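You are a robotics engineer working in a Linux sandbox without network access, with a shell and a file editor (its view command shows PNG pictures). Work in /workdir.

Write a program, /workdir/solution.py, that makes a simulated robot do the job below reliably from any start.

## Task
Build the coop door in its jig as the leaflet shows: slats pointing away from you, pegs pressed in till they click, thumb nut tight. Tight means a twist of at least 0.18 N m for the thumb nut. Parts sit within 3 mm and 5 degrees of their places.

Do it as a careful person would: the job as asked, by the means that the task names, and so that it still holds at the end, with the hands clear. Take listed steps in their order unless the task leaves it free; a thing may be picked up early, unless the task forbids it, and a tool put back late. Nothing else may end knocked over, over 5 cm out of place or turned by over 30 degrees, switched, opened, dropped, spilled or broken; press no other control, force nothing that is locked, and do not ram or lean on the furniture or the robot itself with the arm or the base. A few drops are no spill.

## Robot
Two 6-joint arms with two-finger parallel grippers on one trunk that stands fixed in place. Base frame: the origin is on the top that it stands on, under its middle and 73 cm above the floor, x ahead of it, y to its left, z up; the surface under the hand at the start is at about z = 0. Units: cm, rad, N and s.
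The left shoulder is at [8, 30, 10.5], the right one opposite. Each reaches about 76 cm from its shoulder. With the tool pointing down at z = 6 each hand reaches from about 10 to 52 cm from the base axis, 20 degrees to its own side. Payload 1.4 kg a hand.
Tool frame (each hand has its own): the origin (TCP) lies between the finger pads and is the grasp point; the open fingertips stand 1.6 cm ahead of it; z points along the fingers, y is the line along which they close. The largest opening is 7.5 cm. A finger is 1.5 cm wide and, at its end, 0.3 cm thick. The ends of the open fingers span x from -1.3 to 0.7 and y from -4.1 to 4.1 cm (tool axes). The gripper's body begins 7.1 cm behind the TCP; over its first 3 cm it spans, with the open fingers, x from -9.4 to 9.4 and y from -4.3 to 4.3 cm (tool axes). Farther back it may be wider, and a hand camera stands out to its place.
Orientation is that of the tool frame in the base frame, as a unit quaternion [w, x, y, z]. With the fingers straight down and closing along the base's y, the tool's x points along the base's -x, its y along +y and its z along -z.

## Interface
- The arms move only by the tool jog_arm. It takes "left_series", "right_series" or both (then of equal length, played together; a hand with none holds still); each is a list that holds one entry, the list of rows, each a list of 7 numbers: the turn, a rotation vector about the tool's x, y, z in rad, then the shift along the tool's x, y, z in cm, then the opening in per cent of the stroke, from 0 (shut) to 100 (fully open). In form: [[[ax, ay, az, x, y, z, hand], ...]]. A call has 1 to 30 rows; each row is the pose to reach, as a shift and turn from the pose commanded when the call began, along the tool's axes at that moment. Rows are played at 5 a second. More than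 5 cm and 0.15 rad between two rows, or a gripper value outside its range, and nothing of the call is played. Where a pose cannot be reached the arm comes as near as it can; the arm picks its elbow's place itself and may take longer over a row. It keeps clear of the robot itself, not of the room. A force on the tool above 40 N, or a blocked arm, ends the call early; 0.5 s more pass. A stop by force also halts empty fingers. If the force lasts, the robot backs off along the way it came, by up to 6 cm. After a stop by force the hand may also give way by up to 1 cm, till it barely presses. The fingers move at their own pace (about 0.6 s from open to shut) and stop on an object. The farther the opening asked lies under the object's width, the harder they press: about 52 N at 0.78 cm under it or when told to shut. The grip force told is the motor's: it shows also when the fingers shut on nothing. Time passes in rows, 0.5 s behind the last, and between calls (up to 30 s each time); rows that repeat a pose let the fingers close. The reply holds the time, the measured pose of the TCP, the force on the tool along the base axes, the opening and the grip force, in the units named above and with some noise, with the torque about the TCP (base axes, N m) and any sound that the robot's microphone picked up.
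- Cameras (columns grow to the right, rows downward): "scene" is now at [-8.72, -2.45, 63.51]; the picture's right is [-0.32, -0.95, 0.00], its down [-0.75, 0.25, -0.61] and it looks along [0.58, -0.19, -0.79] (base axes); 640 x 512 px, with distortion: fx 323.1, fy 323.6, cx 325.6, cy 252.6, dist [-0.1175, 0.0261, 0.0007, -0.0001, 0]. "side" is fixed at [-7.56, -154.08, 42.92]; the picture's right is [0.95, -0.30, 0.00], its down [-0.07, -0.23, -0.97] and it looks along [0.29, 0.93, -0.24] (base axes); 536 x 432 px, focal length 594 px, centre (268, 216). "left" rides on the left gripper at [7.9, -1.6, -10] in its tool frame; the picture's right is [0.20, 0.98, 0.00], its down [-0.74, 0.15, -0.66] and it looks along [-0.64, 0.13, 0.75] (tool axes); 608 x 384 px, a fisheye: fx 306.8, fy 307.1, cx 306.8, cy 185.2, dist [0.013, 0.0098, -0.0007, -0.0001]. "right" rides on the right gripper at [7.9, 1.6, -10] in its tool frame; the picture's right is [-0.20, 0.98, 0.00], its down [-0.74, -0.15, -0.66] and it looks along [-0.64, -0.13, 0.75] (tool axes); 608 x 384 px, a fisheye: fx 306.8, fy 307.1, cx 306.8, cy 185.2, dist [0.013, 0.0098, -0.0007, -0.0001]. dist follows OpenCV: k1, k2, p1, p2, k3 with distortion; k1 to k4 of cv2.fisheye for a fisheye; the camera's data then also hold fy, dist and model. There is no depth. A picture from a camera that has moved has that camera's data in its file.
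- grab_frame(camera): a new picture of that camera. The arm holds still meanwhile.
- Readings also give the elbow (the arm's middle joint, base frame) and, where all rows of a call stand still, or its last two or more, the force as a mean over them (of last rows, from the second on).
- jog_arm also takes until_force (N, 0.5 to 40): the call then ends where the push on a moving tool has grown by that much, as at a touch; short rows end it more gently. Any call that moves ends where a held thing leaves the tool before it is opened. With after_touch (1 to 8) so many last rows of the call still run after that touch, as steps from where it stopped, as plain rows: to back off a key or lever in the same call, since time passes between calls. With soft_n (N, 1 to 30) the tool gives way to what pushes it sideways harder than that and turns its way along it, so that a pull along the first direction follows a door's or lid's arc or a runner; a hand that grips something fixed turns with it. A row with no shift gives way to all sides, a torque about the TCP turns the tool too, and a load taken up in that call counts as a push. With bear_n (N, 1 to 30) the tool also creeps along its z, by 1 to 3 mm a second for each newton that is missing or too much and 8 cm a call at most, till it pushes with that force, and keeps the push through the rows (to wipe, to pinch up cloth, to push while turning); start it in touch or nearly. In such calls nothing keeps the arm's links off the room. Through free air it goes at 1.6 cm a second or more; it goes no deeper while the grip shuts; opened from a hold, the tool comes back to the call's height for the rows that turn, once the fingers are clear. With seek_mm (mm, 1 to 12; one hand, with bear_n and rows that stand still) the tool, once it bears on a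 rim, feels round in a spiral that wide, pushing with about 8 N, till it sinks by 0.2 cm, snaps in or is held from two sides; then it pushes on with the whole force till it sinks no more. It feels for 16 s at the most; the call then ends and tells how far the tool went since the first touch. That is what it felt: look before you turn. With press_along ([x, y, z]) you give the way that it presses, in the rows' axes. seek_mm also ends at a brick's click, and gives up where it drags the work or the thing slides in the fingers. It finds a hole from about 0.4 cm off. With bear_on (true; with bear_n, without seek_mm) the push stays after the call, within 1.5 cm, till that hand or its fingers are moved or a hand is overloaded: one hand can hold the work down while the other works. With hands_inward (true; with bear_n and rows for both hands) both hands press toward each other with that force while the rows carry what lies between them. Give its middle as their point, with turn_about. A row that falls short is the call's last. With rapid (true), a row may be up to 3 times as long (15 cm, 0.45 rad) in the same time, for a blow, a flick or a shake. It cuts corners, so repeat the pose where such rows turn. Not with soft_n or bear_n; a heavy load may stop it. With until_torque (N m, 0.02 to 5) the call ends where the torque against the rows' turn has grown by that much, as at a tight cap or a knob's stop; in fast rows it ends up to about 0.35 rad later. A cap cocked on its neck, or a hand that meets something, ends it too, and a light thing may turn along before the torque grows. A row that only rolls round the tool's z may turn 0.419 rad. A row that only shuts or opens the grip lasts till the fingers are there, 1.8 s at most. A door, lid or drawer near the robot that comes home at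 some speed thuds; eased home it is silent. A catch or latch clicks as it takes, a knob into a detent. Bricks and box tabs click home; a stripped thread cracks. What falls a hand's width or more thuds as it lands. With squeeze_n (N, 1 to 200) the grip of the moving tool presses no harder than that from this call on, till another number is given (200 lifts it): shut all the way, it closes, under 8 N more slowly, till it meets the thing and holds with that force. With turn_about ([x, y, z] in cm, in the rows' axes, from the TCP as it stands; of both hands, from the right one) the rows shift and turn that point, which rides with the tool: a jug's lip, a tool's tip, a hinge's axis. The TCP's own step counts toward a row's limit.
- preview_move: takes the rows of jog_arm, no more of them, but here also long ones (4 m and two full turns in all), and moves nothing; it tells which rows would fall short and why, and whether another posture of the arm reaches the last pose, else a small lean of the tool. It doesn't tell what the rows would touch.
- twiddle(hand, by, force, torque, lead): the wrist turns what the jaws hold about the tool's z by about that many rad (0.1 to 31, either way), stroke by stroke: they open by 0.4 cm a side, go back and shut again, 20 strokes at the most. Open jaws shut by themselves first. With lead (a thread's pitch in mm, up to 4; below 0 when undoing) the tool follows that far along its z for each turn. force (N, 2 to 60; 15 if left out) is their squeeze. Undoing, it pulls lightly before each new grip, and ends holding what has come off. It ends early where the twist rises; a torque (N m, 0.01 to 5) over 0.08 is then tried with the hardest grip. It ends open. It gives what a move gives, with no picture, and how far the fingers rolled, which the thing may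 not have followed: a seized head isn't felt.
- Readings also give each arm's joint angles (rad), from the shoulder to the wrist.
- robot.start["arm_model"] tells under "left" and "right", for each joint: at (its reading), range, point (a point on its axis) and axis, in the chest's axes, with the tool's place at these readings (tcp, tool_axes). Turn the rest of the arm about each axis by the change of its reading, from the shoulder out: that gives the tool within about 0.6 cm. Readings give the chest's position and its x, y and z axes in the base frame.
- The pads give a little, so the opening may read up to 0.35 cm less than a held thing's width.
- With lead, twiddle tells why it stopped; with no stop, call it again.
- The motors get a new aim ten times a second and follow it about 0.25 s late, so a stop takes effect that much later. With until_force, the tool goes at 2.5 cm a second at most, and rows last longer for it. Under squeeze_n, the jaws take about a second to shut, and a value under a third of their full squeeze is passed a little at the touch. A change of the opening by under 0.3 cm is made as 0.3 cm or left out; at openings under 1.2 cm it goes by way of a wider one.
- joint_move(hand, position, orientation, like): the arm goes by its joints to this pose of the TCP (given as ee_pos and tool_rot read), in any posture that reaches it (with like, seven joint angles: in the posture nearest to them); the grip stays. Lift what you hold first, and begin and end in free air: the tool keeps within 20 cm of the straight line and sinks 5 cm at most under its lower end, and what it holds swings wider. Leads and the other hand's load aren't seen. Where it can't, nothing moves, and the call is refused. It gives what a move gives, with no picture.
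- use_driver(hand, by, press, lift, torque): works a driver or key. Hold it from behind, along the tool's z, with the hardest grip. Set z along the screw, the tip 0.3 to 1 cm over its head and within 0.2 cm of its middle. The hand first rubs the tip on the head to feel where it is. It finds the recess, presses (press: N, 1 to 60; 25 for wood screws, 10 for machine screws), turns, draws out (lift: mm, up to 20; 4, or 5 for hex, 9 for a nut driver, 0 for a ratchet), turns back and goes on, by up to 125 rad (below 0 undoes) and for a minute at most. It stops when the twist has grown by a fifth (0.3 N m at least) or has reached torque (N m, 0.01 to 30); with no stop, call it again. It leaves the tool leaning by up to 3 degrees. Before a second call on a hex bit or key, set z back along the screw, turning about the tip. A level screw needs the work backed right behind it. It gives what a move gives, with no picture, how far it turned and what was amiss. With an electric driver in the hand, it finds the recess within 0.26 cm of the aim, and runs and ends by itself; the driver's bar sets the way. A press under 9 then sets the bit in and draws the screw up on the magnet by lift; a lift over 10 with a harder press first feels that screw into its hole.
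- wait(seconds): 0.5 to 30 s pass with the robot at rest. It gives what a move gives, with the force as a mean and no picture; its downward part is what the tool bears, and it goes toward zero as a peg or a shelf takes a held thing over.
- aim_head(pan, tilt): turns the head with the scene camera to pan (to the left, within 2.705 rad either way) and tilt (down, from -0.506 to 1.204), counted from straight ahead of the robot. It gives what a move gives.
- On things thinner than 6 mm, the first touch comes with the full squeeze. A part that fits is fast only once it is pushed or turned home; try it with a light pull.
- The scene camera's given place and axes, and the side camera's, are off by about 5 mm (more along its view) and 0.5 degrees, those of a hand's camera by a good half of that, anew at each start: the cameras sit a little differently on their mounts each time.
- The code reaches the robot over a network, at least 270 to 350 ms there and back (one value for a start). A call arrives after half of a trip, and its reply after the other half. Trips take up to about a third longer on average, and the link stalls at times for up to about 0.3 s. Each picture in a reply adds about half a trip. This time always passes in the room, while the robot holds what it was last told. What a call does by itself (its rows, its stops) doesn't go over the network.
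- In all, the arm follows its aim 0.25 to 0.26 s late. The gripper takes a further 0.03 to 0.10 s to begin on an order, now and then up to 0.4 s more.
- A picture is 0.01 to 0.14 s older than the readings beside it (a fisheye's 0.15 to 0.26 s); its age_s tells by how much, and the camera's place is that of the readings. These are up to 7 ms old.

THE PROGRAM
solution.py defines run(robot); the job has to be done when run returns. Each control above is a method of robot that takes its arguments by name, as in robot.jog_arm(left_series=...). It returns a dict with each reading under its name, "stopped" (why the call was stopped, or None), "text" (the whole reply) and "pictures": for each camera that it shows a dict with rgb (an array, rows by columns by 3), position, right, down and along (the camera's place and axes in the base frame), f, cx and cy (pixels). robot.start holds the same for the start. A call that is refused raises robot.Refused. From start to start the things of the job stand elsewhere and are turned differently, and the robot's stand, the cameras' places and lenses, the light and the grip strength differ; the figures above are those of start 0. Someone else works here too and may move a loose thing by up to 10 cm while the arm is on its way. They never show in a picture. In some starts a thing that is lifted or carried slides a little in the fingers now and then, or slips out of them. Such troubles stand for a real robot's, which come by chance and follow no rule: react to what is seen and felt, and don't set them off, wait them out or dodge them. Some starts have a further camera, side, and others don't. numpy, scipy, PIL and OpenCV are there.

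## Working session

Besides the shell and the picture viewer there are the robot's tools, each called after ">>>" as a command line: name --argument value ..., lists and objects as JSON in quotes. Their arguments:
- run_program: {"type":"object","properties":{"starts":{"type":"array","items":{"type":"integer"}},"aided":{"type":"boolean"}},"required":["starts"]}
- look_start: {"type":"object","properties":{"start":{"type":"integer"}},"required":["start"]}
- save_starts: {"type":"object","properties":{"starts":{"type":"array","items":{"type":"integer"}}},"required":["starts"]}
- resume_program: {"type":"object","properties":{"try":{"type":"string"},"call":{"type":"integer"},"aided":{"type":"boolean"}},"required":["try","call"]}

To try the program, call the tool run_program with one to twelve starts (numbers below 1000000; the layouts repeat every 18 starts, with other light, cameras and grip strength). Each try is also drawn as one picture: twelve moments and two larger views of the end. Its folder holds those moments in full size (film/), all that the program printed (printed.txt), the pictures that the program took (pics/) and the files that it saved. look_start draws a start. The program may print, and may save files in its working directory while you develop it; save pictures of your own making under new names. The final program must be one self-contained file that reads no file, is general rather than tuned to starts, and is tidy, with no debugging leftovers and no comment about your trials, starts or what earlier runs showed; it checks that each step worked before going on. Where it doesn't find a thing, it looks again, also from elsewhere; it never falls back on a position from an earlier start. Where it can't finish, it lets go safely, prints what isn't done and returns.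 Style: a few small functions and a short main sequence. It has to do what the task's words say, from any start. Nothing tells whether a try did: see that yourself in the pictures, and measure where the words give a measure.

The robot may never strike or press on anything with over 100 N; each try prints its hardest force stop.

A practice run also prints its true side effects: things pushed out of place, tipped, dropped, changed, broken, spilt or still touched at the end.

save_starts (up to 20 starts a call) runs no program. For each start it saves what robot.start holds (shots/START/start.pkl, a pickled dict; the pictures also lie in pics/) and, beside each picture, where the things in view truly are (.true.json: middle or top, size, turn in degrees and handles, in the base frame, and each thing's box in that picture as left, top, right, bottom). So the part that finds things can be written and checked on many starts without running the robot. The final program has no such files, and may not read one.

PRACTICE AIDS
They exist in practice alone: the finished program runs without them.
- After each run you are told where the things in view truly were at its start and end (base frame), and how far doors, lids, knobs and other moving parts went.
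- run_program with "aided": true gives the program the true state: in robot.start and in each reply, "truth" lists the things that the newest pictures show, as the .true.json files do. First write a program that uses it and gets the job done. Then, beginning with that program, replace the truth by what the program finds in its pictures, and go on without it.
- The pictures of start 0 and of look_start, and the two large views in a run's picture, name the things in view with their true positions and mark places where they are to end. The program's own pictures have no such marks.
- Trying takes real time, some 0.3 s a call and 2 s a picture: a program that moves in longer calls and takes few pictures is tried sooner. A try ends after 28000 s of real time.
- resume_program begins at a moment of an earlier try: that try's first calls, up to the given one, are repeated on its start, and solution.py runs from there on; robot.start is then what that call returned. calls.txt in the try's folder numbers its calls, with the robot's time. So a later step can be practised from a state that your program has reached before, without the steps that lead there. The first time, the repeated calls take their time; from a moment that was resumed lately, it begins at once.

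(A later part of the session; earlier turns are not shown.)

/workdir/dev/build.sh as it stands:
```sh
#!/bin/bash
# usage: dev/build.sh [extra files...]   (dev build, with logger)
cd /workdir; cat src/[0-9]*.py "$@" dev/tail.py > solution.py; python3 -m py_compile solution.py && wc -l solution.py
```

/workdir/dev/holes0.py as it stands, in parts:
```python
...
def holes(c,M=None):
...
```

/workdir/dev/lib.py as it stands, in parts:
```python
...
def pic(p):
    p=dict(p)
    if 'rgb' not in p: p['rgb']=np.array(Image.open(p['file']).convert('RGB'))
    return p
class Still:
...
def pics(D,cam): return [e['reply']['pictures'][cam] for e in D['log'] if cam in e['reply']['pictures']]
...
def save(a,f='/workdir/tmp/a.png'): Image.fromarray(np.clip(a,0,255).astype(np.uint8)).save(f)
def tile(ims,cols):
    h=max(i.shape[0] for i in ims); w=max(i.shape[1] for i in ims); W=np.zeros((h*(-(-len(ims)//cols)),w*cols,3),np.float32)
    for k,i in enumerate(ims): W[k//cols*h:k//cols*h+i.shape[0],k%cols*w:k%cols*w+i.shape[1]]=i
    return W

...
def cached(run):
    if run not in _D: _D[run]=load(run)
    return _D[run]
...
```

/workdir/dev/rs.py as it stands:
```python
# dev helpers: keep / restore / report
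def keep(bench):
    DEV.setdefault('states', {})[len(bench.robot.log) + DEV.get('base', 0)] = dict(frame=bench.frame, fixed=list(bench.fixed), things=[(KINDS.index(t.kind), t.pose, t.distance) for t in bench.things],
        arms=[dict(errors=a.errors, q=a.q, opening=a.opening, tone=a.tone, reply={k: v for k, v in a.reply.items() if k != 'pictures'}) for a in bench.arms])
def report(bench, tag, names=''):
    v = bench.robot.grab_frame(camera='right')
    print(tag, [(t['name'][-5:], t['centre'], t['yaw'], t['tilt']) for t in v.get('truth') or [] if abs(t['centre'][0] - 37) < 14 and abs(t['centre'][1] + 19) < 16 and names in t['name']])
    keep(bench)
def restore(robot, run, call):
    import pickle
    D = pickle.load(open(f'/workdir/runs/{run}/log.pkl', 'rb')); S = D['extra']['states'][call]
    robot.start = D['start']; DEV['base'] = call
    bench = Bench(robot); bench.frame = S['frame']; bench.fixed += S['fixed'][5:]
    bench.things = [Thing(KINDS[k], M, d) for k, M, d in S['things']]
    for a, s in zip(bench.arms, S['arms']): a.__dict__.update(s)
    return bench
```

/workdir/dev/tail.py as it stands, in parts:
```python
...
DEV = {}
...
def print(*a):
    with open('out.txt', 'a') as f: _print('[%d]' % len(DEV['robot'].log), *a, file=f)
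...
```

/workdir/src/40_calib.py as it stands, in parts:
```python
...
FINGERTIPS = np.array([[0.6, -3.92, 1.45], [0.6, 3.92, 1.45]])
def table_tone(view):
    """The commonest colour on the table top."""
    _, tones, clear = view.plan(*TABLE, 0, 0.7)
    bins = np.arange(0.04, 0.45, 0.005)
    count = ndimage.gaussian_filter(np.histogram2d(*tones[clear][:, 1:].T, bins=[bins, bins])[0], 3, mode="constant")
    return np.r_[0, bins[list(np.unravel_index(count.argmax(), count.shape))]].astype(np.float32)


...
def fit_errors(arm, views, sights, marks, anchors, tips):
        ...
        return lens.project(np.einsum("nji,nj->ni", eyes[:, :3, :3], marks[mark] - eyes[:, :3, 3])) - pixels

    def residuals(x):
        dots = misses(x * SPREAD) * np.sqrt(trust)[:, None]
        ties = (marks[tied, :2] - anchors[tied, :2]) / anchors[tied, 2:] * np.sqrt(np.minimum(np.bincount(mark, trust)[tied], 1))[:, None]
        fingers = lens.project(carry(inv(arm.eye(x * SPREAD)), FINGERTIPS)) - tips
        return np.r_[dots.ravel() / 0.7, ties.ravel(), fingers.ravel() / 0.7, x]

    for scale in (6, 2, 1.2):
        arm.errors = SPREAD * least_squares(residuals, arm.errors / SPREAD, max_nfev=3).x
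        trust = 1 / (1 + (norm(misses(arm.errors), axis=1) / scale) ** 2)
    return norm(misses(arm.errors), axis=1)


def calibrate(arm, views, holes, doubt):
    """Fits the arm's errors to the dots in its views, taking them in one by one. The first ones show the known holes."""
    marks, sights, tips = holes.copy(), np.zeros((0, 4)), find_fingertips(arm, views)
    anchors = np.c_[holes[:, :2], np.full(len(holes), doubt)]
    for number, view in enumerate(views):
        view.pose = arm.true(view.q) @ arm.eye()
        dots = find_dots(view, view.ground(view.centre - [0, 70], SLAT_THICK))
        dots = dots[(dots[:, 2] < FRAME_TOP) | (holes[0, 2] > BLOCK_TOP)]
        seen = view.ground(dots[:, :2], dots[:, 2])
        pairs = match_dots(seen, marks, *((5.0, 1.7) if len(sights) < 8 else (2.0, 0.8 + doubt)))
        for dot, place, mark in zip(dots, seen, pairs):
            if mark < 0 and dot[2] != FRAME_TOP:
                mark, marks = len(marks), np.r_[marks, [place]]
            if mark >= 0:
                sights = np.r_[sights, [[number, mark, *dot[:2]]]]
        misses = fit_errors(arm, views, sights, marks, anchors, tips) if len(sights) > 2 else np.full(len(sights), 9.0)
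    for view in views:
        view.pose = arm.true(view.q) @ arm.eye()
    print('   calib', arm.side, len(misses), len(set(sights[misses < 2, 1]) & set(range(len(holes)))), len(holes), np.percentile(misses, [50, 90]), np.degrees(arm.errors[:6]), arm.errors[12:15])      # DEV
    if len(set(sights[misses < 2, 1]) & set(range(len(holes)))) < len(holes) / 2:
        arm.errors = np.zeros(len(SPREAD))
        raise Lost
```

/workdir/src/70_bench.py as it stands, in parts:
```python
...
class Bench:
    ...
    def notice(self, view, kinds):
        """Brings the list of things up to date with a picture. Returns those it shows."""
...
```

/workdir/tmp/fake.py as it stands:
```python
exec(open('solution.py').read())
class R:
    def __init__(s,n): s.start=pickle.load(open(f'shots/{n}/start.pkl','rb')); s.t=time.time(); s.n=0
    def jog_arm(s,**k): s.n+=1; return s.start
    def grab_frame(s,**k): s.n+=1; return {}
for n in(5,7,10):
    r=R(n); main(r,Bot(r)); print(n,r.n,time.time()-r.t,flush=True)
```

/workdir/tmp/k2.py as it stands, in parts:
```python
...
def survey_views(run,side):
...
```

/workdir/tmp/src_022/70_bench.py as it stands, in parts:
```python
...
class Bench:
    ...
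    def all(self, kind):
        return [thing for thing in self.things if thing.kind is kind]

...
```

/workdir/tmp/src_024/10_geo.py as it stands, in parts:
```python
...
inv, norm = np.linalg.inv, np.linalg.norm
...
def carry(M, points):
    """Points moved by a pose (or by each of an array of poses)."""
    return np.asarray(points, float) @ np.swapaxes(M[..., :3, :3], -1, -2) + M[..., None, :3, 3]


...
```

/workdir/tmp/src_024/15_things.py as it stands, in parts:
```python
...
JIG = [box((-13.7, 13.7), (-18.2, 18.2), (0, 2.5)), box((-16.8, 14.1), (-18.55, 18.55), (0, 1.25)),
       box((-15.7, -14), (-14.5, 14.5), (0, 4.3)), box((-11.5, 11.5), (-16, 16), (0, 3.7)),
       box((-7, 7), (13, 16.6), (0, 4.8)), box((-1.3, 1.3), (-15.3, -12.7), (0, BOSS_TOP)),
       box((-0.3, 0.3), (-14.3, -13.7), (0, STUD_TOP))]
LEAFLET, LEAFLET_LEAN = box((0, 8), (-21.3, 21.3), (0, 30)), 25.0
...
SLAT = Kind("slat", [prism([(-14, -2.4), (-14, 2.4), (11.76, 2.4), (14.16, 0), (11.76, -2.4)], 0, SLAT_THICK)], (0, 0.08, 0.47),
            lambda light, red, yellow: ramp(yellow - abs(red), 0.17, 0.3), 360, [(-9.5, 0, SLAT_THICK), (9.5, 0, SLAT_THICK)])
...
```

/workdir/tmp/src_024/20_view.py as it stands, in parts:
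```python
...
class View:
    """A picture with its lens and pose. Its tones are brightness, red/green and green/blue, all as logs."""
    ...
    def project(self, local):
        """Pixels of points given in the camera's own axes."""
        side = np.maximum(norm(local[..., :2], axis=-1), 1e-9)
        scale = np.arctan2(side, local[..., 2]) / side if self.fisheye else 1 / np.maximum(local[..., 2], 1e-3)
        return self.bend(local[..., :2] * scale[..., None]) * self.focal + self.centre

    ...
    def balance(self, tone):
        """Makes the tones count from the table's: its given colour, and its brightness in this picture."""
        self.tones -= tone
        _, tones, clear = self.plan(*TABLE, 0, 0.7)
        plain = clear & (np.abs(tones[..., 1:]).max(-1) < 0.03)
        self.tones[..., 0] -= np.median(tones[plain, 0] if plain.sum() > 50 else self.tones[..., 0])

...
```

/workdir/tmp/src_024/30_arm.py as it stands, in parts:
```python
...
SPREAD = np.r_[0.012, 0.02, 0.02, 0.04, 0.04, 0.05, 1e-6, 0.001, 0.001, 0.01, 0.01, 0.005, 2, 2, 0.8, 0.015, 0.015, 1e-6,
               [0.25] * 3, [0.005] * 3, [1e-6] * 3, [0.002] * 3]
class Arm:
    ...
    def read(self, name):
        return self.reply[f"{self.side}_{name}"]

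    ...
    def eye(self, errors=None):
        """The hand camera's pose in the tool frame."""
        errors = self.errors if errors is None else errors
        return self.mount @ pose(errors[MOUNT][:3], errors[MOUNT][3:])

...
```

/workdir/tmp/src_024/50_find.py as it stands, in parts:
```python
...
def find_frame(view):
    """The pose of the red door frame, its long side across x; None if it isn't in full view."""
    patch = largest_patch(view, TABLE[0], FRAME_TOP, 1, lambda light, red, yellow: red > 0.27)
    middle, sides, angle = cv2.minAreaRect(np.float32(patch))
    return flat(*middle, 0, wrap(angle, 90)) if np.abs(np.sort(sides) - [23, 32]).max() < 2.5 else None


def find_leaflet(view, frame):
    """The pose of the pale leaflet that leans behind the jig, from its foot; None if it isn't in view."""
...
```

```bash
cd /workdir && export OMP_NUM_THREADS=1 && cat tmp/k2.py; grep -l stroke runs/022*/out.txt; grep -h "stroke\|tight" runs/022_start22/out.txt | head -30; grep -h calib runs/022*/out.txt | cut -c1-60
```

```text
exec(open('/workdir/dev/lib.py').read())
def survey_views(run,side):
    D=cached(run); arm=Arm(Still(D['start']),side); views=[]
    for c in grabs(run,side):
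        if c>78: break
        arm.reply=next(e['reply'] for e in D['log'][c-2::-1] if side+'_joint angles' in e['reply']); arm.q=np.array(arm.read('joint angles'))[JOINTS]
        class R:
            def grab_frame(s,camera): return dict(pictures={camera:pic(D['log'][c-1]['reply']['pictures'][camera])})
        arm.robot=R(); views.append(arm.snap())
    arm.tone=np.median([table_tone(v) for v in views],0)
    for v in views: v.balance(arm.tone)
    return arm,views,D['extra']['states'][min(D['extra']['states'])]
if __name__=='__main__':
    arm,views,S=survey_views(sys.argv[1],'right')
    holes=carry(S['frame'],HOLES); print(holes[:,:2].T)
    for v in views[:8]:
        dots=find_dots(v,v.ground(v.centre-[0,70],SLAT_THICK)); print(v.ground(dots[:,:2],dots[:,2]).T)
runs/022_start22/out.txt
runs/022_start24/out.txt
runs/022_start25/out.txt
runs/022_start26/out.txt
runs/022_start35/out.txt
[758]    stroke [-0.01  0.05  0.13] [3.4, -0.6, 3.9] [0.0, -0.38, 0.06] 2.51
[764]    stroke [0.09 0.1  0.05] [4.4, -2.1, 0.0] [0.06, -0.28, 0.07] 2.51
[769]    stroke [0.04 0.07 0.03] [4.1, -0.9, 2.6] [-0.06, -0.35, 0.1] 2.51
[774]    stroke [ 0.07  0.09 -0.01] [3.7, -0.9, -0.1] [0.03, -0.39, 0.06] 2.51
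[780]    stroke [ 0.04  0.03 -0.05] [5.7, -0.7, -0.8] [0.12, -0.09, 0.09] 2.51
[785]    stroke [ 0.01  0.09 -0.02] [4.6, -0.9, 3.6] [0.2, -0.02, 0.07] 2.51
[790]    stroke [0.03 0.11 0.01] [3.7, -0.4, 0.1] [0.12, -0.36, 0.06] 2.51
[795]    stroke [0.01 0.14 0.04] [-1.2, 2.2, -0.1] [-0.02, -0.43, 0.04] 2.51
[800]    stroke [ 0.    0.14 -0.05] [4.3, 0.3, 0.7] [0.13, -0.37, 0.08] 2.49
[806]    stroke [0.01 0.05 0.04] [3.3, -0.8, 0.6] [0.04, -0.42, 0.08] 2.49
[811]    stroke [ 0.04  0.17 -0.04] [2.4, -0.1, 0.8] [0.07, -0.32, 0.05] 2.49
[817]    stroke [ 0.06  0.09 -0.01] [2.9, 0.1, 1.4] [-0.05, -0.42, 0.05] 2.49
[823]    tight -19.8 -17.6 -0.05 [5.7, 0.3, 2.7] 2.49 snap
[824]    tight -22.3 -18.7 0.12 [-0.4, 1.8, 0.3] 2.49 snap
[825]    tight -24.8 -21.3 0.14 [-1.0, 3.1, -0.1] 2.49 snap
[826]    tight -27.3 -23.5 0.16 [5.1, 0.7, 1.0] 2.49 snap
[827]    tight -29.8 -25.8 0.14 [-1.0, 0.9, -0.6] 2.49 snap
[828]    tight -32.3 -28.2 0.23 [6.8, 1.6, 0.9] 2.49 snap
[829]    tight -34.8 -30.7 0.24 [-5.0, 2.9, -0.2] 2.49 snap
[830]    tight -37.3 -32.9 0.32 [5.3, -0.8, 0.7] 2.49 snap
[25]    calib left 48 [0.19 0.48] [-0.13  0.38 -0.03  1.06  
[78]    calib right 85 [0.26 0.65] [-0.    0.9  -0.74  3.62 
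[25]    calib left 36 [0.2  0.36] [ 0.3   0.35  0.09 -1.6   
[78]    calib right 111 [0.33 0.62] [ 0.52 -0.02 -0.07  0.53
[25]    calib left 42 [0.33 0.75] [-0.25  0.24 -0.19 -3.59 -
[78]    calib right 108 [0.31 0.57] [-0.2   0.17 -0.41  1.42
[25]    calib left 51 [0.32 0.6 ] [ 0.06 -0.21  0.25  2.39  
[78]    calib right 113 [0.37 0.96] [-0.53 -0.03 -0.3   1.6 
[25]    calib left 57 [0.25 0.47] [0.08 0.26 0.38 1.37 0.58 
[78]    calib right 113 [0.28 0.57] [-0.04  0.22 -0.23  1.12
[25]    calib left 69 [0.37 0.68] [-0.1   0.25 -0.34  3.71  
[78]    calib right 107 [0.23 0.69] [ 1.02  0.93 -0.47  0.96
[25]    calib left 59 [0.28 0.62] [-0.17 -0.22 -0.76  5.8   
[78]    calib right 112 [0.3  0.68] [ 0.05  0.14  0.07  0.86
[25]    calib left 46 [0.34 0.67] [-0.24 -0.3  -0.5  -1.23 -
[78]    calib right 127 [0.51 1.1 ] [ 0.03  0.39 -0.27  4.69
[25]    calib left 51 [0.44 0.72] [-0.06  0.57  0.09  0.89 -
[78]    calib right 117 [0.34 0.82] [-0.22  0.6  -0.27  2.15
[25]    calib left 42 [0.33 0.54] [-0.09  0.62 -0.01  0.93 -
[78]    calib right 124 [0.32 0.68] [ 0.16  0.26  0.41  2.19
[25]    calib left 53 [0.68 3.4 ] [ 0.01  0.1  -1.56  7.96  
[78]    calib right 107 [0.32 0.88] [ 0.1   0.77 -0.61 -0.94
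[25]    calib left 52 [0.29 0.61] [-0.01  0.29  0.1   0.01  
[78]    calib right 111 [0.33 0.69] [ 0.36  0.76 -0.18 -0.64
```

```bash
cd /workdir && export OMP_NUM_THREADS=1 && cat > tmp/m5.py <<'EOF'
exec(open('/workdir/tmp/k2.py').read().split("if __name__")[0]); DEV={}
def scene_slats(run):
    D=cached(run); p=pics(D,'scene')[0]; v=View(pic(p)); v.balance(table_tone(v)); b=Bench(Still(D['start'])); fr=find_frame(v); lf=find_leaflet(v,fr)
    b.fixed+=[(fr,x) for x in JIG]+[(lf,LEAFLET)]; b.notice(v,[SLAT]); return b
if __name__=='__main__':
  for run in sys.argv[1:]:
    b=scene_slats(run); holes=np.concatenate([carry(t.pose,SLAT.holes) for t in b.all(SLAT)])
    arm,views,S=survey_views(run,'left'); print(run,end=' ')
    try: calibrate(arm,views,holes,0.7)
    except Lost: print('LOST')
EOF
(python3 tmp/m5.py 022_start18 022_start20 022_start21 022_start22 022_start24 022_start25 023_start34 > tmp/o1 & python3 tmp/m5.py 022_start26 022_start28 022_start29 022_start32 022_start34 022_start35 > tmp/o2; wait); cat tmp/o1 tmp/o2
```

```text
022_start18    calib left 48 8 8 [0.19 0.48] [-0.13  0.38 -0.03  1.06  0.9  -0.02] [-0.1   0.85 -0.3 ]
022_start20    calib left 36 8 8 [0.2  0.36] [ 0.3   0.35  0.09 -1.6   0.85  2.49] [ 0.93 -0.09  0.03]
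022_start21    calib left 42 7 8 [0.33 0.75] [-0.25  0.24 -0.19 -3.59 -0.62  5.45] [-1.43  0.94  0.05]
022_start22    calib left 51 8 8 [0.31 0.61] [ 0.05 -0.21  0.24  2.4   0.35  0.83] [ 2.44  0.42 -0.42]
022_start24    calib left 57 8 8 [0.25 0.47] [0.08 0.26 0.38 1.37 0.58 0.74] [ 0.6  -0.1  -0.42]
022_start25    calib left 69 8 8 [0.37 0.68] [-0.1   0.25 -0.34  3.71  0.72 -0.38] [ 1.58  0.61 -0.76]
023_start34    calib left 52 8 8 [0.71 3.31] [ 0.01  0.21 -2.32  8.61  0.28  5.25] [ 2.77  1.2  -1.57]
022_start26    calib left 59 8 8 [0.28 0.62] [-0.17 -0.22 -0.76  5.8   0.18 -1.68] [ 1.88  0.27 -1.11]
022_start28    calib left 46 8 8 [0.34 0.67] [-0.24 -0.3  -0.5  -1.23 -0.98  0.39] [-0.5   1.03 -0.32]
022_start29    calib left 51 8 8 [0.44 0.72] [-0.06  0.57  0.08  0.89 -0.9   1.  ] [-0.18  0.46 -0.01]
022_start32    calib left 42 7 8 [0.33 0.54] [-0.09  0.62 -0.01  0.93 -2.38  4.26] [ 1.54 -0.2   0.  ]
022_start34    calib left 53 8 8 [0.68 3.4 ] [ 0.01  0.1  -1.56  7.96  0.09  5.06] [ 2.8   1.24 -1.27]
022_start35    calib left 52 7 8 [0.29 0.61] [-0.01  0.29  0.1   0.01  1.41 -1.48] [ 0.08 -0.14 -0.06]
```

```bash
cd /workdir && export OMP_NUM_THREADS=1 && cat > tmp/m6.py <<'EOF'
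exec(open('/workdir/tmp/m5.py').read().rsplit("if __name__",1)[0])
run='022_start34'
b=scene_slats(run); holes=np.concatenate([carry(t.pose,SLAT.holes) for t in b.all(SLAT)])
arm,views,S=survey_views(run,'left')
_f=fit_errors; last={}
def fit_errors(arm,views,sights,marks,anchors,tips):
    m=_f(arm,views,sights,marks,anchors,tips); last.update(s=sights,m=m,marks=marks,tips=tips); return m
calibrate(arm,views,holes,0.7)
for v in range(len(views)):
    k=last['s'][:,0]==v; print(v,views[v].q,[(int(a),round(float(b),1)) for a,b in zip(last['s'][k,1],last['m'][k])])
print(last['tips'],views[0].project(carry(inv(arm.eye()),FINGERTIPS))); print(arm.errors/SPREAD)
for i,e in enumerate(cached(run)['log'][:25],1):
    if e['name']=='jog_arm' and 'left_series' in e['args']: print(i,e['reply']['left_wrist_force'],e['reply']['stopped'])
save(tile([cv2.resize(v.rgb,None,fx=.6,fy=.6) for v in views],3))
EOF
python3 tmp/m6.py
```

```text
   calib left 53 8 8 [0.68 3.4 ] [ 0.01  0.1  -1.56  7.96  0.09  5.06] [ 2.8   1.24 -1.27]
0 [ 0.35 -0.03  1.79  1.3   1.57 -0.  ] [(4, 0.8), (3, 0.2), (0, 0.7), (8, 0.3), (9, 0.5)]
1 [ 0.61  0.28  1.45  1.42  1.57 -0.  ] [(4, 0.6), (0, 0.4), (6, 0.4), (5, 0.3), (10, 0.3), (2, 0.7), (1, 1.4), (11, 0.9)]
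2 [ 0.09 -0.03  1.8   1.37  1.57  0.  ] [(7, 0.2), (4, 0.5), (3, 0.3), (0, 0.2), (10, 0.6), (2, 0.3), (11, 0.2)]
3 [ 0.09  0.02  1.86  0.74  1.57 -0.  ] [(6, 1.8), (5, 1.3), (10, 1.0), (2, 1.2), (9, 0.3), (11, 0.8)]
4 [ 0.18  0.63  0.94  1.38  1.57 -0.  ] [(5, 4.7), (10, 5.9), (2, 5.6), (1, 0.5), (11, 4.2)]
5 [ 0.46  0.42  1.3   1.43  1.57 -1.11] [(7, 0.9), (4, 0.9), (0, 1.4), (6, 2.9), (5, 1.5)]
6 [ 0.45  0.13  1.79  1.26  1.74 -1.42] [(12, 0.6), (4, 0.9), (0, 1.0), (8, 0.3), (2, 1.4)]
7 [ 0.48 -0.04  1.83  1.26  1.72  0.99] [(12, 0.5), (13, 0.0), (7, 0.5), (3, 0.9), (6, 0.8), (5, 0.6), (2, 1.0), (9, 0.4)]
8 [0.57 0.08 1.95 0.47 1.84 0.33] [(6, 2.0), (5, 0.6)]
9 [0.73 0.54 1.12 1.45 1.57 0.  ] [(8, 5.2), (5, 3.5)]
[[222.44 124.8 ]
 [389.98 154.  ]] [[222.71 125.17]
 [389.11 154.25]]
[ 0.01  0.08 -1.36  3.47  0.04  1.77 -0.    0.8  -0.29  0.53 -1.45 -0.    1.4   0.62 -1.59  0.72 -0.79  0.    0.07  0.48 -1.17 -0.62  0.55 -0.14  0.    0.   -0.    1.67 -0.09 -0.02]
2 [3.7, -2.2, 3.8] None
5 [-3.4, 1.8, -1.7] None
7 [-1.0, -0.9, 0.0] None
9 [-0.9, -0.8, -2.1] None
11 [-4.5, -0.2, -2.8] None
13 [-8.0, 1.0, -4.3] None
15 [0.9, 0.1, 0.1] None
17 [-0.2, 0.6, 0.1] None
19 [0.4, 0.2, 0.0] None
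20 [-3.8, 1.8, -2.9] None
22 [3.3, -1.7, 1.4] None
24 [0.8, -0.3, -1.4] None
```

View /workdir/tmp/a.png

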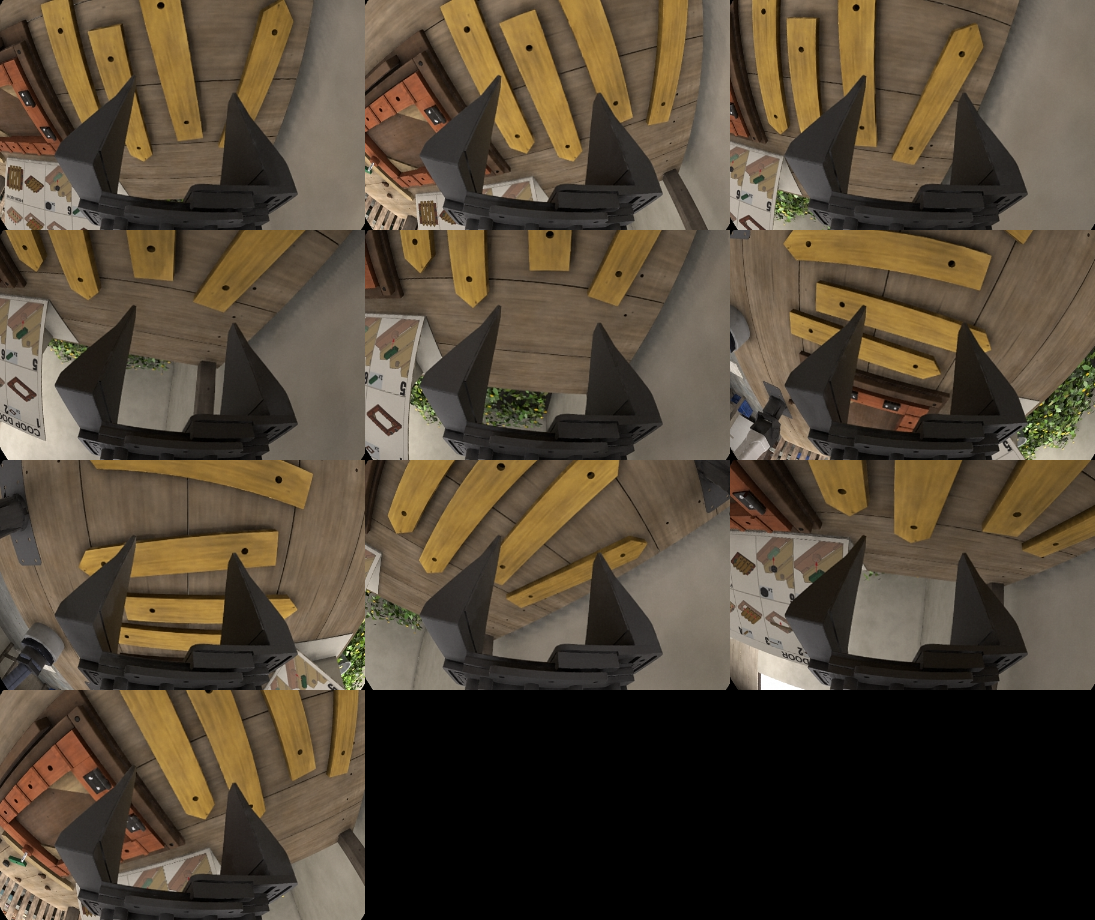

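```bash
cd /workdir && export OMP_NUM_THREADS=1 && cat > tmp/m7.py <<'EOF'
exec(open('/workdir/tmp/m6.py').read().rsplit("for v in range",1)[0])
import inspect
src=open('/workdir/src/40_calib.py').read(); s=src[src.index('def fit_errors'):src.index('def calibrate')]
anchors=np.c_[holes[:,:2],np.full(len(holes),.7)]
print(np.c_[last['marks']]); print(holes)
for scales in ('(30,30,10,6,2,1.2)',):
  for widen in (1,3):
    exec(s.replace('(6, 2, 1.2)',scales).replace('max_nfev=3','max_nfev=10').replace('fingers.ravel() / 0.7, x]','fingers.ravel() / 0.7, x/%s]'%widen)); arm.errors*=0
    m=fit_errors(arm,views,last['s'],last['marks'],anchors,last['tips']); print(np.percentile(m,[50,90]),arm.errors/SPREAD)
    for v in range(len(views)):
        k=last['s'][:,0]==v; print(v,[(int(a),round(float(b),1)) for a,b in zip(last['s'][k,1],m[k])],end=' | ')
    print()
EOF
python3 tmp/m7.py
```

```text
   calib left 53 8 8 [0.68 3.4 ] [ 0.01  0.1  -1.56  7.96  0.09  5.06] [ 2.8   1.24 -1.27]
[[29.91 13.56  1.2 ]
 [49.53 13.57  1.2 ]
 [46.24 32.92  1.2 ]
 [27.1  36.3   1.2 ]
 [24.33  6.88  1.2 ]
 [43.53  5.93  1.2 ]
 [42.72 23.63  1.2 ]
 [23.5  21.4   1.2 ]
 [42.74 23.45  1.2 ]
 [49.21 13.52  1.2 ]
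 [46.11 37.1   0.  ]
 [53.41 37.2   0.  ]
 [10.52 36.75  0.  ]
 [17.54 36.9   0.  ]]
[[30.16 13.64  1.2 ]
 [49.16 13.54  1.2 ]
 [46.13 32.93  1.2 ]
 [27.46 36.42  1.2 ]
 [24.46  6.85  1.2 ]
 [43.43  5.91  1.2 ]
 [42.65 23.54  1.2 ]
 [23.76 21.52  1.2 ]]
[0.67 3.39] [ 0.01  0.08 -1.35  3.47  0.04  1.77 -0.    0.81 -0.29  0.52 -1.45 -0.    1.4   0.62 -1.58  0.72 -0.79 -0.    0.07  0.48 -1.17 -0.62  0.55 -0.14 -0.   -0.   -0.    1.67 -0.09 -0.02]
0 [(4, 0.8), (3, 0.2), (0, 0.7), (8, 0.3), (9, 0.5)] | 1 [(4, 0.6), (0, 0.4), (6, 0.4), (5, 0.3), (10, 0.3), (2, 0.7), (1, 1.4), (11, 0.9)] | 2 [(7, 0.2), (4, 0.5), (3, 0.3), (0, 0.2), (10, 0.6), (2, 0.3), (11, 0.2)] | 3 [(6, 1.8), (5, 1.2), (10, 0.9), (2, 1.2), (9, 0.3), (11, 0.8)] | 4 [(5, 4.8), (10, 5.9), (2, 5.6), (1, 0.5), (11, 4.2)] | 5 [(7, 0.9), (4, 0.9), (0, 1.4), (6, 2.9), (5, 1.5)] | 6 [(12, 0.6), (4, 0.9), (0, 1.0), (8, 0.3), (2, 1.3)] | 7 [(12, 0.5), (13, 0.0), (7, 0.5), (3, 0.9), (6, 0.8), (5, 0.6), (2, 1.0), (9, 0.4)] | 8 [(6, 2.0), (5, 0.6)] | 9 [(8, 5.2), (5, 3.5)] | 
[0.85 3.33] [ 0.24  0.58 -2.23  3.91  0.01  1.72  0.    0.28 -0.58  0.64 -3.18 -0.03  1.44  0.67 -2.19  0.7  -1.1  -0.    0.09  0.29 -1.26 -1.47  0.5  -0.47  0.    0.    0.    1.66  0.57 -0.21]
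0 [(4, 1.0), (3, 0.3), (0, 0.8), (8, 0.3), (9, 0.8)] | 1 [(4, 0.5), (0, 0.3), (6, 0.4), (5, 0.6), (10, 0.3), (2, 0.9), (1, 0.9), (11, 1.0)] | 2 [(7, 0.2), (4, 0.3), (3, 0.3), (0, 0.1), (10, 0.7), (2, 0.3), (11, 0.3)] | 3 [(6, 1.7), (5, 1.1), (10, 1.0), (2, 1.5), (9, 0.3), (11, 0.9)] | 4 [(5, 4.1), (10, 5.0), (2, 4.2), (1, 0.4), (11, 3.2)] | 5 [(7, 1.0), (4, 0.9), (0, 1.6), (6, 3.3), (5, 1.3)] | 6 [(12, 0.6), (4, 1.3), (0, 1.5), (8, 0.4), (2, 1.0)] | 7 [(12, 0.6), (13, 0.0), (7, 0.4), (3, 1.4), (6, 0.6), (5, 0.9), (2, 1.4), (9, 0.4)] | 8 [(6, 2.3), (5, 0.5)] | 9 [(8, 5.7), (5, 3.4)] | 
```

```bash
cd /workdir && export OMP_NUM_THREADS=1 && sed -i 's/^def screw_down(arm,place): .*/def screw_down(arm,place): regrip(arm,place,-90.)/' tmp/g1.py && (python3 tmp/g1.py 0 2 > tmp/g1a.txt 2>&1 & python3 tmp/g1.py 17 10 > tmp/g1b.txt 2>&1; wait); cat tmp/g1a.txt tmp/g1b.txt; dev/build.sh dev/rs.py dev/e7.py
```

```text
0 329 33s br1.0 sl1.0 sl0.9 slL0.9 sl1.0 slL0.9 sl1.0 pe1.0 pe0.9 pe0.3 pe0.9 peR0.9 pe1.0 peR0.9 pe1.0 peR0.9 pe0.9 peR-0.5[28 -39 -8 g-90 l0 t0] pe1.0 tu1.0 thR0.9 th1.0
2 349 47s br1.0 sl1.0 sl1.0 slL0.9 sl1.0 slL0.5 sl1.0 pe0.9 pe0.9 peR0.9 pe0.9 peR0.9 pe1.0 peR0.9 pe0.9 peR0.9 pe0.9 peR-0.1[18 -26 -134 g-160 l0 t30] pe0.9 peR-0.2[19 -36 -105 g-40 l0 t0] pe0.9 tu1.0 thR0.9 th1.0
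17 333 28s br1.0 sl1.0 sl0.7 slL0.9 sl1.0 slL0.9 sl1.0 pe1.0 pe1.0 pe0.8 pe0.9 peR0.9 pe1.0 peR0.9 pe0.9 peR0.9 pe1.0 peR0.6 pe0.9 tuR0.2[55 -70 -134 g90 l0 t44] tu1.0 th1.0
10 361 54s br1.0 sl1.0 sl1.0 slL0.9 sl1.0 slL0.9 sl1.0 peR0.9 pe0.9 peR0.9 pe0.9 peR0.9 pe1.0 peR0.9 pe0.9 peR0.9 pe0.9 peR0.9 pe0.9 peR0.9 pe0.9 peR0.9 pe0.9 tu1.0 th0.7
1590 solution.py
```

>>> run_program --starts '[20,24,25,26,21,34]' --aided true

```text
start 20: the program ran to its end; ended at 2592 s after 719 calls; force stops 0; side effects: none; picture: runs/024_start20/film.png
truly, at the start (base frame, cm): pointed brace middle [46.3, -43.5, 0.8], turned 2.0 degrees; pointed slat middle [33.0, 6.4, 0.6], turned -88.0 degrees; pointed slat middle [29.4, 16.6, 0.6], turned -82.0 degrees; pointed slat middle [38.0, 37.8, 0.6], turned 91.0 degrees; pointed slat middle [34.9, 26.9, 0.6], turned -86.0 degrees; turn button middle [23.3, -73.0, 0.6], turned -154.0 degrees; wooden peg middle [54.8, -54.5, 0.7], turned -14.0 degrees; wooden peg middle [19.0, -35.6, 0.7], turned -105.0 degrees; wooden peg middle [13.7, -63.6, 0.7], turned 152.0 degrees; wooden peg middle [19.5, -64.3, 0.7], turned 101.0 degrees; wooden peg middle [47.3, -66.8, 0.7], turned -73.0 degrees; wooden peg middle [18.5, -26.0, 0.7], turned -134.0 degrees; wooden peg middle [6.6, -46.6, 0.7], turned 166.0 degrees; wooden peg middle [36.3, -49.5, 0.7], turned 138.0 degrees; thumb nut middle [36.4, -69.2, 0.8], turned -76.0 degrees; door frame middle [37.0, -19.0, 4.3], turned -90.0 degrees
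truly, at the end (base frame, cm): pointed brace middle [37.0, -19.1, 2.5], turned -58.0 degrees; pointed slat middle [37.2, -22.2, 4.0], turned -90.0 degrees; pointed slat middle [37.1, -28.3, 4.0], turned -90.0 degrees; pointed slat middle [37.2, -9.8, 4.0], turned -90.0 degrees; pointed slat middle [37.1, -15.9, 4.0], turned -90.0 degrees; turn button middle [37.0, -33.1, 5.4], turned -90.0 degrees; wooden peg middle [46.5, -28.4, 4.0], turned -100.0 degrees; wooden peg middle [27.6, -9.8, 4.0], turned 70.0 degrees; wooden peg middle [27.6, -22.2, 4.0], turned 114.0 degrees; wooden peg middle [27.5, -28.4, 4.0], turned -145.0 degrees; wooden peg middle [46.6, -22.2, 4.0], turned 97.0 degrees; wooden peg middle [27.6, -16.0, 4.0], turned 101.0 degrees; wooden peg middle [46.6, -9.8, 4.0], turned 25.0 degrees; wooden peg middle [46.6, -16.0, 4.0], turned 152.0 degrees; thumb nut middle [37.0, -33.1, 6.8], turned 177.0 degrees; peg block middle [28.0, -57.5, 1.1], turned -90.0 degrees
calls 719 cpu 109

start 24: the program ran to its end; ended at 2723 s after 790 calls; force stops 0; side effects: none; picture: runs/024_start24/film.png
truly, at the start (base frame, cm): pointed brace middle [53.4, -47.9, 0.8], turned 8.0 degrees; pointed slat middle [38.2, 2.9, 0.6], turned -95.0 degrees; pointed slat middle [30.4, 12.3, 0.6], turned 93.0 degrees; pointed slat middle [44.5, 20.2, 0.6], turned -88.0 degrees; pointed slat middle [31.8, 31.3, 0.6], turned -102.0 degrees; turn button middle [15.0, -39.5, 0.6], turned -84.0 degrees; wooden peg middle [34.0, -44.9, 0.7], turned -51.0 degrees; wooden peg middle [52.1, -54.4, 0.7], turned 91.0 degrees; wooden peg middle [37.5, -63.1, 0.7], turned 106.0 degrees; wooden peg middle [43.3, -38.5, 0.7], turned 173.0 degrees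; wooden peg middle [40.4, -71.4, 0.7], turned 162.0 degrees; wooden peg middle [34.4, -75.3, 0.7], turned -143.0 degrees; wooden peg middle [53.6, -65.0, 0.7], turned -22.0 degrees; wooden peg middle [9.9, -44.4, 0.7], turned 75.0 degrees; thumb nut middle [42.2, -56.8, 0.8], turned 121.0 degrees; peg block middle [28.0, -57.5, 1.1], turned -90.0 degrees
truly, at the end (base frame, cm): pointed brace middle [37.1, -19.1, 2.5], turned -58.0 degrees; pointed slat middle [37.2, -9.8, 4.0], turned -90.0 degrees; pointed slat middle [37.2, -28.3, 4.0], turned -90.0 degrees; pointed slat middle [37.2, -22.2, 4.0], turned -90.0 degrees; pointed slat middle [37.2, -16.0, 4.0], turned -90.0 degrees; turn button middle [37.1, -33.1, 5.4], turned -90.0 degrees; wooden peg middle [46.6, -22.2, 4.0], turned 4.0 degrees; wooden peg middle [46.6, -9.8, 4.0], turned -136.0 degrees; wooden peg middle [27.6, -28.4, 4.0], turned -115.0 degrees; wooden peg middle [27.6, -9.8, 4.0], turned 156.0 degrees; wooden peg middle [27.6, -22.2, 4.0], turned 49.0 degrees; wooden peg middle [27.6, -16.0, 4.0], turned 84.0 degrees; wooden peg middle [46.6, -28.4, 4.0], turned -100.0 degrees; wooden peg middle [46.6, -16.0, 4.0], turned -76.0 degrees; thumb nut middle [37.1, -33.1, 6.8], turned 39.0 degrees; peg block middle [28.0, -57.5, 1.1], turned -90.0 degrees
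TROUBLE peg 7 it keeps going wrong
calls 790 cpu 139

start 25: the program ran to its end; ended at 2643 s after 748 calls; force stops 1, the hardest at 51 N; side effects: none; picture: runs/024_start25/film.png
truly, at the start (base frame, cm): pointed brace middle [37.3, -43.9, 0.8], turned 3.0 degrees; pointed slat middle [34.1, 6.5, 0.6], turned -88.0 degrees; pointed slat middle [39.1, 13.8, 0.6], turned -90.0 degrees; pointed slat middle [37.1, 21.3, 0.6], turned -92.0 degrees; pointed slat middle [47.1, 30.1, 0.6], turned 93.0 degrees; turn button middle [14.3, -42.8, 0.6], turned -94.0 degrees; wooden peg middle [37.3, -57.2, 0.7], turned 29.0 degrees; wooden peg middle [36.7, -73.7, 0.7], turned 164.0 degrees; wooden peg middle [42.7, -68.6, 0.7], turned -22.0 degrees; wooden peg middle [28.3, -38.4, 0.6], turned -56.0 degrees; wooden peg middle [50.2, -58.6, 0.7], turned 127.0 degrees; wooden peg middle [5.4, -54.2, 0.7], turned 140.0 degrees; wooden peg middle [45.2, -50.1, 0.7], turned 34.0 degrees; wooden peg middle [15.2, -55.0, 0.7], turned -76.0 degrees; thumb nut middle [42.6, -55.5, 0.8], turned 179.0 degrees; peg block middle [28.0, -57.5, 1.1], turned -90.0 degrees
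truly, at the end (base frame, cm): pointed brace middle [37.0, -19.1, 2.5], turned -58.0 degrees; pointed slat middle [37.2, -28.4, 4.0], turned -90.0 degrees; pointed slat middle [37.1, -22.1, 4.0], turned -90.0 degrees; pointed slat middle [37.2, -16.0, 4.0], turned -90.0 degrees; pointed slat middle [37.2, -9.7, 4.0], turned -90.0 degrees; turn button middle [37.0, -33.1, 5.4], turned -90.0 degrees; wooden peg middle [46.6, -16.0, 4.0], turned 112.0 degrees; wooden peg middle [27.6, -16.0, 4.0], turned 144.0 degrees; wooden peg middle [27.6, -22.2, 4.0], turned 153.0 degrees; wooden peg middle [27.6, -9.8, 4.0], turned 125.0 degrees; wooden peg middle [46.6, -9.8, 4.0], turned 124.0 degrees; wooden peg middle [27.6, -28.4, 4.0], turned -167.0 degrees; wooden peg middle [46.6, -22.2, 4.0], turned -128.0 degrees; wooden peg middle [46.6, -28.4, 4.0], turned -99.0 degrees; thumb nut middle [37.1, -33.1, 6.8], turned 80.0 degrees; peg block middle [28.0, -57.5, 1.1], turned -90.0 degrees
calls 748 cpu 114

start 26: the program ran to its end; ended at 1849 s after 516 calls; force stops 3, the hardest at 51 N; side effects: none; picture: runs/024_start26/film.png
truly, at the start (base frame, cm): pointed brace middle [50.1, -59.2, 0.8], turned -89.0 degrees; pointed slat middle [46.5, 3.6, 0.6], turned -92.0 degrees; pointed slat middle [42.1, 12.6, 0.6], turned -94.0 degrees; pointed slat middle [37.6, 22.6, 0.6], turned 89.0 degrees; pointed slat middle [26.6, 30.9, 0.6], turned -87.0 degrees; turn button middle [12.0, -66.1, 0.6], turned 153.0 degrees; wooden peg middle [43.1, -47.2, 0.7], turned 179.0 degrees; wooden peg middle [32.3, -43.7, 0.7], turned 12.0 degrees; wooden peg middle [16.7, -52.8, 0.7], turned -111.0 degrees; wooden peg middle [34.4, -70.2, 0.7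], turned -170.0 degrees; wooden peg middle [37.9, -57.2, 0.7], turned 0.0 degrees; wooden peg middle [18.7, -63.7, 0.7], turned 138.0 degrees; wooden peg middle [28.5, -39.5, 0.7], turned -43.0 degrees; wooden peg middle [20.1, -42.3, 0.7], turned -176.0 degrees; thumb nut middle [38.1, -40.1, 0.8], turned 54.0 degrees; peg block middle [28.0, -57.5, 1.1], turned -90.0 degrees
truly, at the end (base frame, cm): pointed brace middle [16.0, 5.1, 0.8], turned 167.0 degrees; pointed slat middle [37.0, -28.3, 4.0], turned -90.0 degrees; pointed slat middle [28.3, 6.7, 0.6], turned -102.0 degrees; pointed slat middle [27.6, 9.0, 1.8], turned -45.0 degrees; pointed slat middle [22.2, 13.6, 1.5], turned -55.0 degrees; turn button middle [12.0, -66.1, 0.6], turned 153.0 degrees; wooden peg middle [43.1, -47.2, 0.7], turned 179.0 degrees; wooden peg middle [32.3, -43.7, 0.7], turned 12.0 degrees; wooden peg middle [16.7, -52.8, 0.7], turned -111.0 degrees; wooden peg middle [34.4, -70.2, 0.7], turned -170.0 degrees; wooden peg middle [37.9, -57.2, 0.7], turned 0.0 degrees; wooden peg middle [18.7, -63.7, 0.7], turned 138.0 degrees; wooden peg middle [28.5, -39.5, 0.7], turned -43.0 degrees; wooden peg middle [20.1, -42.3, 0.7], turned -176.0 degrees; thumb nut middle [38.1, -40.1, 0.8], turned 54.0 degrees; peg block middle [28.0, -57.5, 1.1], turned -90.0 degrees
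TROUBLE brace no brace is to be found
TROUBLE slat 2 it keeps going wrong
calls 516 cpu 140

start 21: the program ran to its end; ended at 2885 s after 866 calls; force stops 0; side effects: none; picture: runs/024_start21/film.png
truly, at the start (base frame, cm): pointed brace middle [29.2, -42.4, 0.8], turned 4.0 degrees; pointed slat middle [34.1, 5.3, 0.6], turned -90.0 degrees; pointed slat middle [37.7, 14.2, 0.6], turned -88.0 degrees; pointed slat middle [24.3, 22.2, 0.6], turned -88.0 degrees; pointed slat middle [45.1, 33.8, 0.6], turned -77.0 degrees; turn button middle [39.3, -51.5, 0.6], turned 121.0 degrees; wooden peg middle [41.0, -63.7, 0.7], turned 147.0 degrees; wooden peg middle [8.2, -44.9, 0.7], turned -120.0 degrees; wooden peg middle [9.5, -55.1, 0.7], turned 94.0 degrees; wooden peg middle [56.1, -47.1, 0.7], turned -162.0 degrees; wooden peg middle [19.5, -29.4, 0.7], turned 83.0 degrees; wooden peg middle [18.6, -35.1, 0.7], turned -116.0 degrees; wooden peg middle [48.0, -64.2, 0.7], turned -129.0 degrees; wooden peg middle [26.3, -71.6, 0.7], turned 161.0 degrees; thumb nut middle [46.5, -58.8, 0.8], turned 107.0 degrees; peg block middle [28.0, -57.5, 1.1], turned -90.0 degrees
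truly, at the end (base frame, cm): pointed brace middle [36.9, -19.0, 2.5], turned -58.0 degrees; pointed slat middle [37.0, -28.3, 4.0], turned -90.0 degrees; pointed slat middle [37.1, -22.1, 4.0], turned -90.0 degrees; pointed slat middle [37.1, -16.0, 4.0], turned -90.0 degrees; pointed slat middle [37.1, -9.6, 4.0], turned -90.0 degrees; turn button middle [37.0, -33.0, 5.4], turned 91.0 degrees; wooden peg middle [46.5, -9.7, 4.0], turned -75.0 degrees; wooden peg middle [46.5, -15.9, 4.0], turned 114.0 degrees; wooden peg middle [27.4, -28.3, 4.0], turned -146.0 degrees; wooden peg middle [46.5, -22.1, 4.0], turned 146.0 degrees; wooden peg middle [19.5, -29.4, 0.7], turned 83.0 degrees; wooden peg middle [46.4, -28.3, 4.0], turned -85.0 degrees; wooden peg middle [27.5, -22.1, 4.0], turned -142.0 degrees; wooden peg middle [27.5, -15.9, 4.0], turned 85.0 degrees; thumb nut middle [43.3, -52.8, 1.3], turned -128.0 degrees; peg block middle [28.0, -57.5, 1.1], turned -90.0 degrees
TROUBLE peg 8 no peg is to be found
TROUBLE thumb nut no thumb nut is to be found
calls 866 cpu 120

start 34: the program ran to its end; ended at 2626 s after 765 calls; force stops 1, the hardest at 41 N; side effects: none; picture: runs/024_start34/film.png
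truly, at the start (base frame, cm): pointed brace middle [44.6, -43.1, 0.8], turned -1.0 degrees; pointed slat middle [33.5, 5.8, 0.6], turned -93.0 degrees; pointed slat middle [39.2, 12.9, 0.6], turned -90.0 degrees; pointed slat middle [32.6, 21.7, 0.6], turned 96.0 degrees; pointed slat middle [36.2, 33.7, 0.6], turned 80.0 degrees; turn button middle [40.4, -53.3, 0.6], turned -37.0 degrees; wooden peg middle [19.5, -64.2, 0.7], turned -11.0 degrees; wooden peg middle [30.4, -69.2, 0.7], turned 174.0 degrees; wooden peg middle [56.4, -57.7, 0.7], turned -38.0 degrees; wooden peg middle [25.7, -42.3, 0.7], turned 167.0 degrees; wooden peg middle [26.7, -38.7, 0.6], turned -115.0 degrees; wooden peg middle [14.3, -23.8, 0.7], turned -5.0 degrees; wooden peg middle [47.8, -71.2, 0.7], turned -115.0 degrees; wooden peg middle [49.0, -50.1, 0.7], turned -107.0 degrees; thumb nut middle [39.0, -62.2, 0.8], turned -154.0 degrees; peg block middle [28.0, -57.5, 1.1], turned -90.0 degrees
truly, at the end (base frame, cm): pointed brace middle [37.1, -19.0, 2.5], turned -58.0 degrees; pointed slat middle [37.1, -28.2, 4.0], turned -90.0 degrees; pointed slat middle [37.2, -22.1, 4.0], turned -90.0 degrees; pointed slat middle [37.2, -15.9, 4.0], turned -90.0 degrees; pointed slat middle [37.2, -9.7, 4.0], turned -90.0 degrees; turn button middle [40.4, -53.3, 0.6], turned -37.0 degrees; wooden peg middle [46.5, -15.9, 4.0], turned 115.0 degrees; wooden peg middle [27.5, -22.0, 4.0], turned 48.0 degrees; wooden peg middle [46.5, -22.1, 4.0], turned 129.0 degrees; wooden peg middle [27.5, -28.2, 4.0], turned -176.0 degrees; wooden peg middle [27.6, -9.7, 5.0], turned -108.0 degrees; wooden peg middle [46.8, -9.7, 5.3], turned 69.0 degrees; wooden peg middle [27.5, -15.8, 4.0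], turned 175.0 degrees; wooden peg middle [46.5, -28.3, 4.0], turned -86.0 degrees; thumb nut middle [39.0, -62.2, 0.8], turned -154.0 degrees; peg block middle [28.0, -57.5, 1.1], turned -90.0 degrees
TROUBLE peg 4 it keeps going wrong
TROUBLE peg 8 no peg is to be found
calls 765 cpu 116
```

```bash
cd /workdir && cut -c1-210 runs/024_start26/out.txt | head -70
```

```text
[0] STEP survey
[25]    calib left 61 6 8 [0.25 0.61] [-0.11 -0.12 -0.76  5.7   0.35 -1.57] [ 1.82  0.26 -1.04]
[78]    calib right 114 8 8 [0.32 0.86] [ 0.02  0.09  0.03  0.97 -0.09 -1.37] [ 0.42  0.89 -0.47]
[78] frame [ 36.88 -18.25] ['race', 'slat', 'slat', 'slat', 'slat', 'tton', 'peg', 'lock', 'peg', 'peg', 'peg', 'peg', 'peg', 'peg', 'peg', ' nut']
[79] survey []
[79] STEP brace
[105]    take brace [ 49.97 -58.52   0.  ] 90 off [ 0.11 -0.05 -0.03] width 3.13
[106]    hold brace shown 0.43 agreed 0.48 [ 0.   -0.11  0.01  1.22  0.1   0.09]
[108]    LOST ['    held = pick(bench, thing, plan)', '  File "solution.py", line 1159, in pick']
[120]    LOST ['    held = pick(bench, thing, plan)', '  File "solution.py", line 1151, in pick']
[130]    LOST ['    held = pick(bench, thing, plan)', '  File "solution.py", line 1151, in pick']
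[143]    take brace [ 53.18 -54.78   0.  ] 91 off [ 0.29 -0.08  0.37] width 3.08
[144]    hold brace shown 0.44 agreed 0.44 [ 0.   -0.13 -0.03  1.27  0.08 -0.08]
[156]    take brace [16.32  8.6   0.  ] 165 off [-0.    0.05  0.03] width 1.59
[157]    hold brace shown 0.00 agreed 0.15 [ 0.   -0.01 -0.4  -0.    0.   -0.  ]
[159]    LOST ['    held = pick(bench, thing, plan)', '  File "solution.py", line 1159, in pick']
[243]    LOST ['    held = fetch(bench, BRACE)', '  File "solution.py", line 1262, in fetch']
[337] TROUBLE brace no brace is to be found
[338] brace []
[338] STEP slat 1
[345]    take slat [46.33  4.32  0.  ] -2 off [-0.02  0.   -0.06] width 4.71
[346]    hold slat shown 0.51 agreed 1.00 [-0.    0.09 -0.03 -0.03 -0.02  0.11]
[350]    hold slat shown 0.53 agreed 0.97 [ 0.    6.41 -0.42 -0.16 -0.05 -0.5 ]
[354]    glide [ 0.56 -0.06  0.25] [ 0.22 -1.02 -0.38] F [3.9, 1.3, 0.8] [-0.04, 0.13, -0.08] 4.69
[356]    glide [ 0.59 -0.02  0.27] [-0.07 -1.38 -0.08] F [0.2, 0.5, 0.4] [-0.04, -0.07, -0.02] 4.69
[357]    glide [0.29 0.03 0.19] [ 0.04 -0.55 -0.06] F [4.8, -0.6, 0.8] [-0.03, 0.12, -0.01] 4.69
[362]    inspect slat ['0.98'] [ 0.    0.    0.2  -0.03 -0.05  0.  ]
[363] slat 1 [(' slat', [37.0, -28.3, 4.0], -90.0, 0)]
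[363] STEP slat 2
[370]    take slat [41.81 13.08  0.  ] -4 off [ 0.09 -0.08  0.01] width 4.71
[371]    hold slat shown 0.56 agreed 1.00 [-0.    0.08 -0.05  0.03  0.06  0.1 ]
[372]   [372] jog_arm stopped: stopped in row 5 (left hand): the held thing left the tool; the commanded pose is now the measured one
[372]    LOST ['           ~~~~~~~~~^^^^^^^^^^^^^^^^^^^^^^^^^^^^^^^^^^^^^^^^^^^^^^^^^^^^^^^^', '  File "solution.py", line 364, in play']
[379]    take slat [42.04 13.01  0.  ] -3 off [-0.23  0.05 -0.24] width 4.71
[380]    hold slat shown 0.48 agreed 1.00 [ 0.   -0.02  0.08  0.17  0.05  0.12]
[383]   [383] jog_arm stopped: stopped in row 6 (left hand): the force on the tool passed its limit at 51 N (the readings are from after the stop); the commanded pose is now the measured one
[392]    LOST ['    held = pick(bench, thing, plan)', '  File "solution.py", line 1151, in pick']
[399]    take slat [26.79  9.88  0.  ] -17 off [ 0.04 -0.05 -0.13] width 4.71
[400]    hold slat shown 0.38 agreed 0.95 [-0.    0.11  0.04  0.   -0.01  0.12]
[422]    take slat [37.57 23.1   0.  ] 180 off [0.15 0.1  0.15] width 4.71
[423]    hold slat shown 0.55 agreed 0.97 [-0.   -0.03 -0.12  0.03 -0.06  0.11]
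[426]   [426] jog_arm stopped: stopped in row 7 (left hand): the force on the tool passed its limit at 41 N (the readings are from after the stop); the commanded pose is now the measured one
[446]    take slat [26.4 31.5  0. ] 3 off [-0.07  0.02  0.06] width 4.71
[447]    hold slat shown 0.54 agreed 1.00 [-0.    0.04  0.29  0.04  0.05  0.14]
[450]   [450] jog_arm stopped: stopped in row 6 (left hand): the force on the tool passed its limit at 43 N (the readings are from after the stop); the commanded pose is now the measured one
[478]    LOST ['    held = pick(bench, thing, plan)', '  File "solution.py", line 1151, in pick']
[498]    LOST ['    held = pick(bench, thing, plan)', '  File "solution.py", line 1151, in pick']
[506]    LOST ['    held = pick(bench, thing, plan)', '  File "solution.py", line 1151, in pick']
[514]    LOST ['    held = pick(bench, thing, plan)', '  File "solution.py", line 1151, in pick']
[514] TROUBLE slat 2 it keeps going wrong
```

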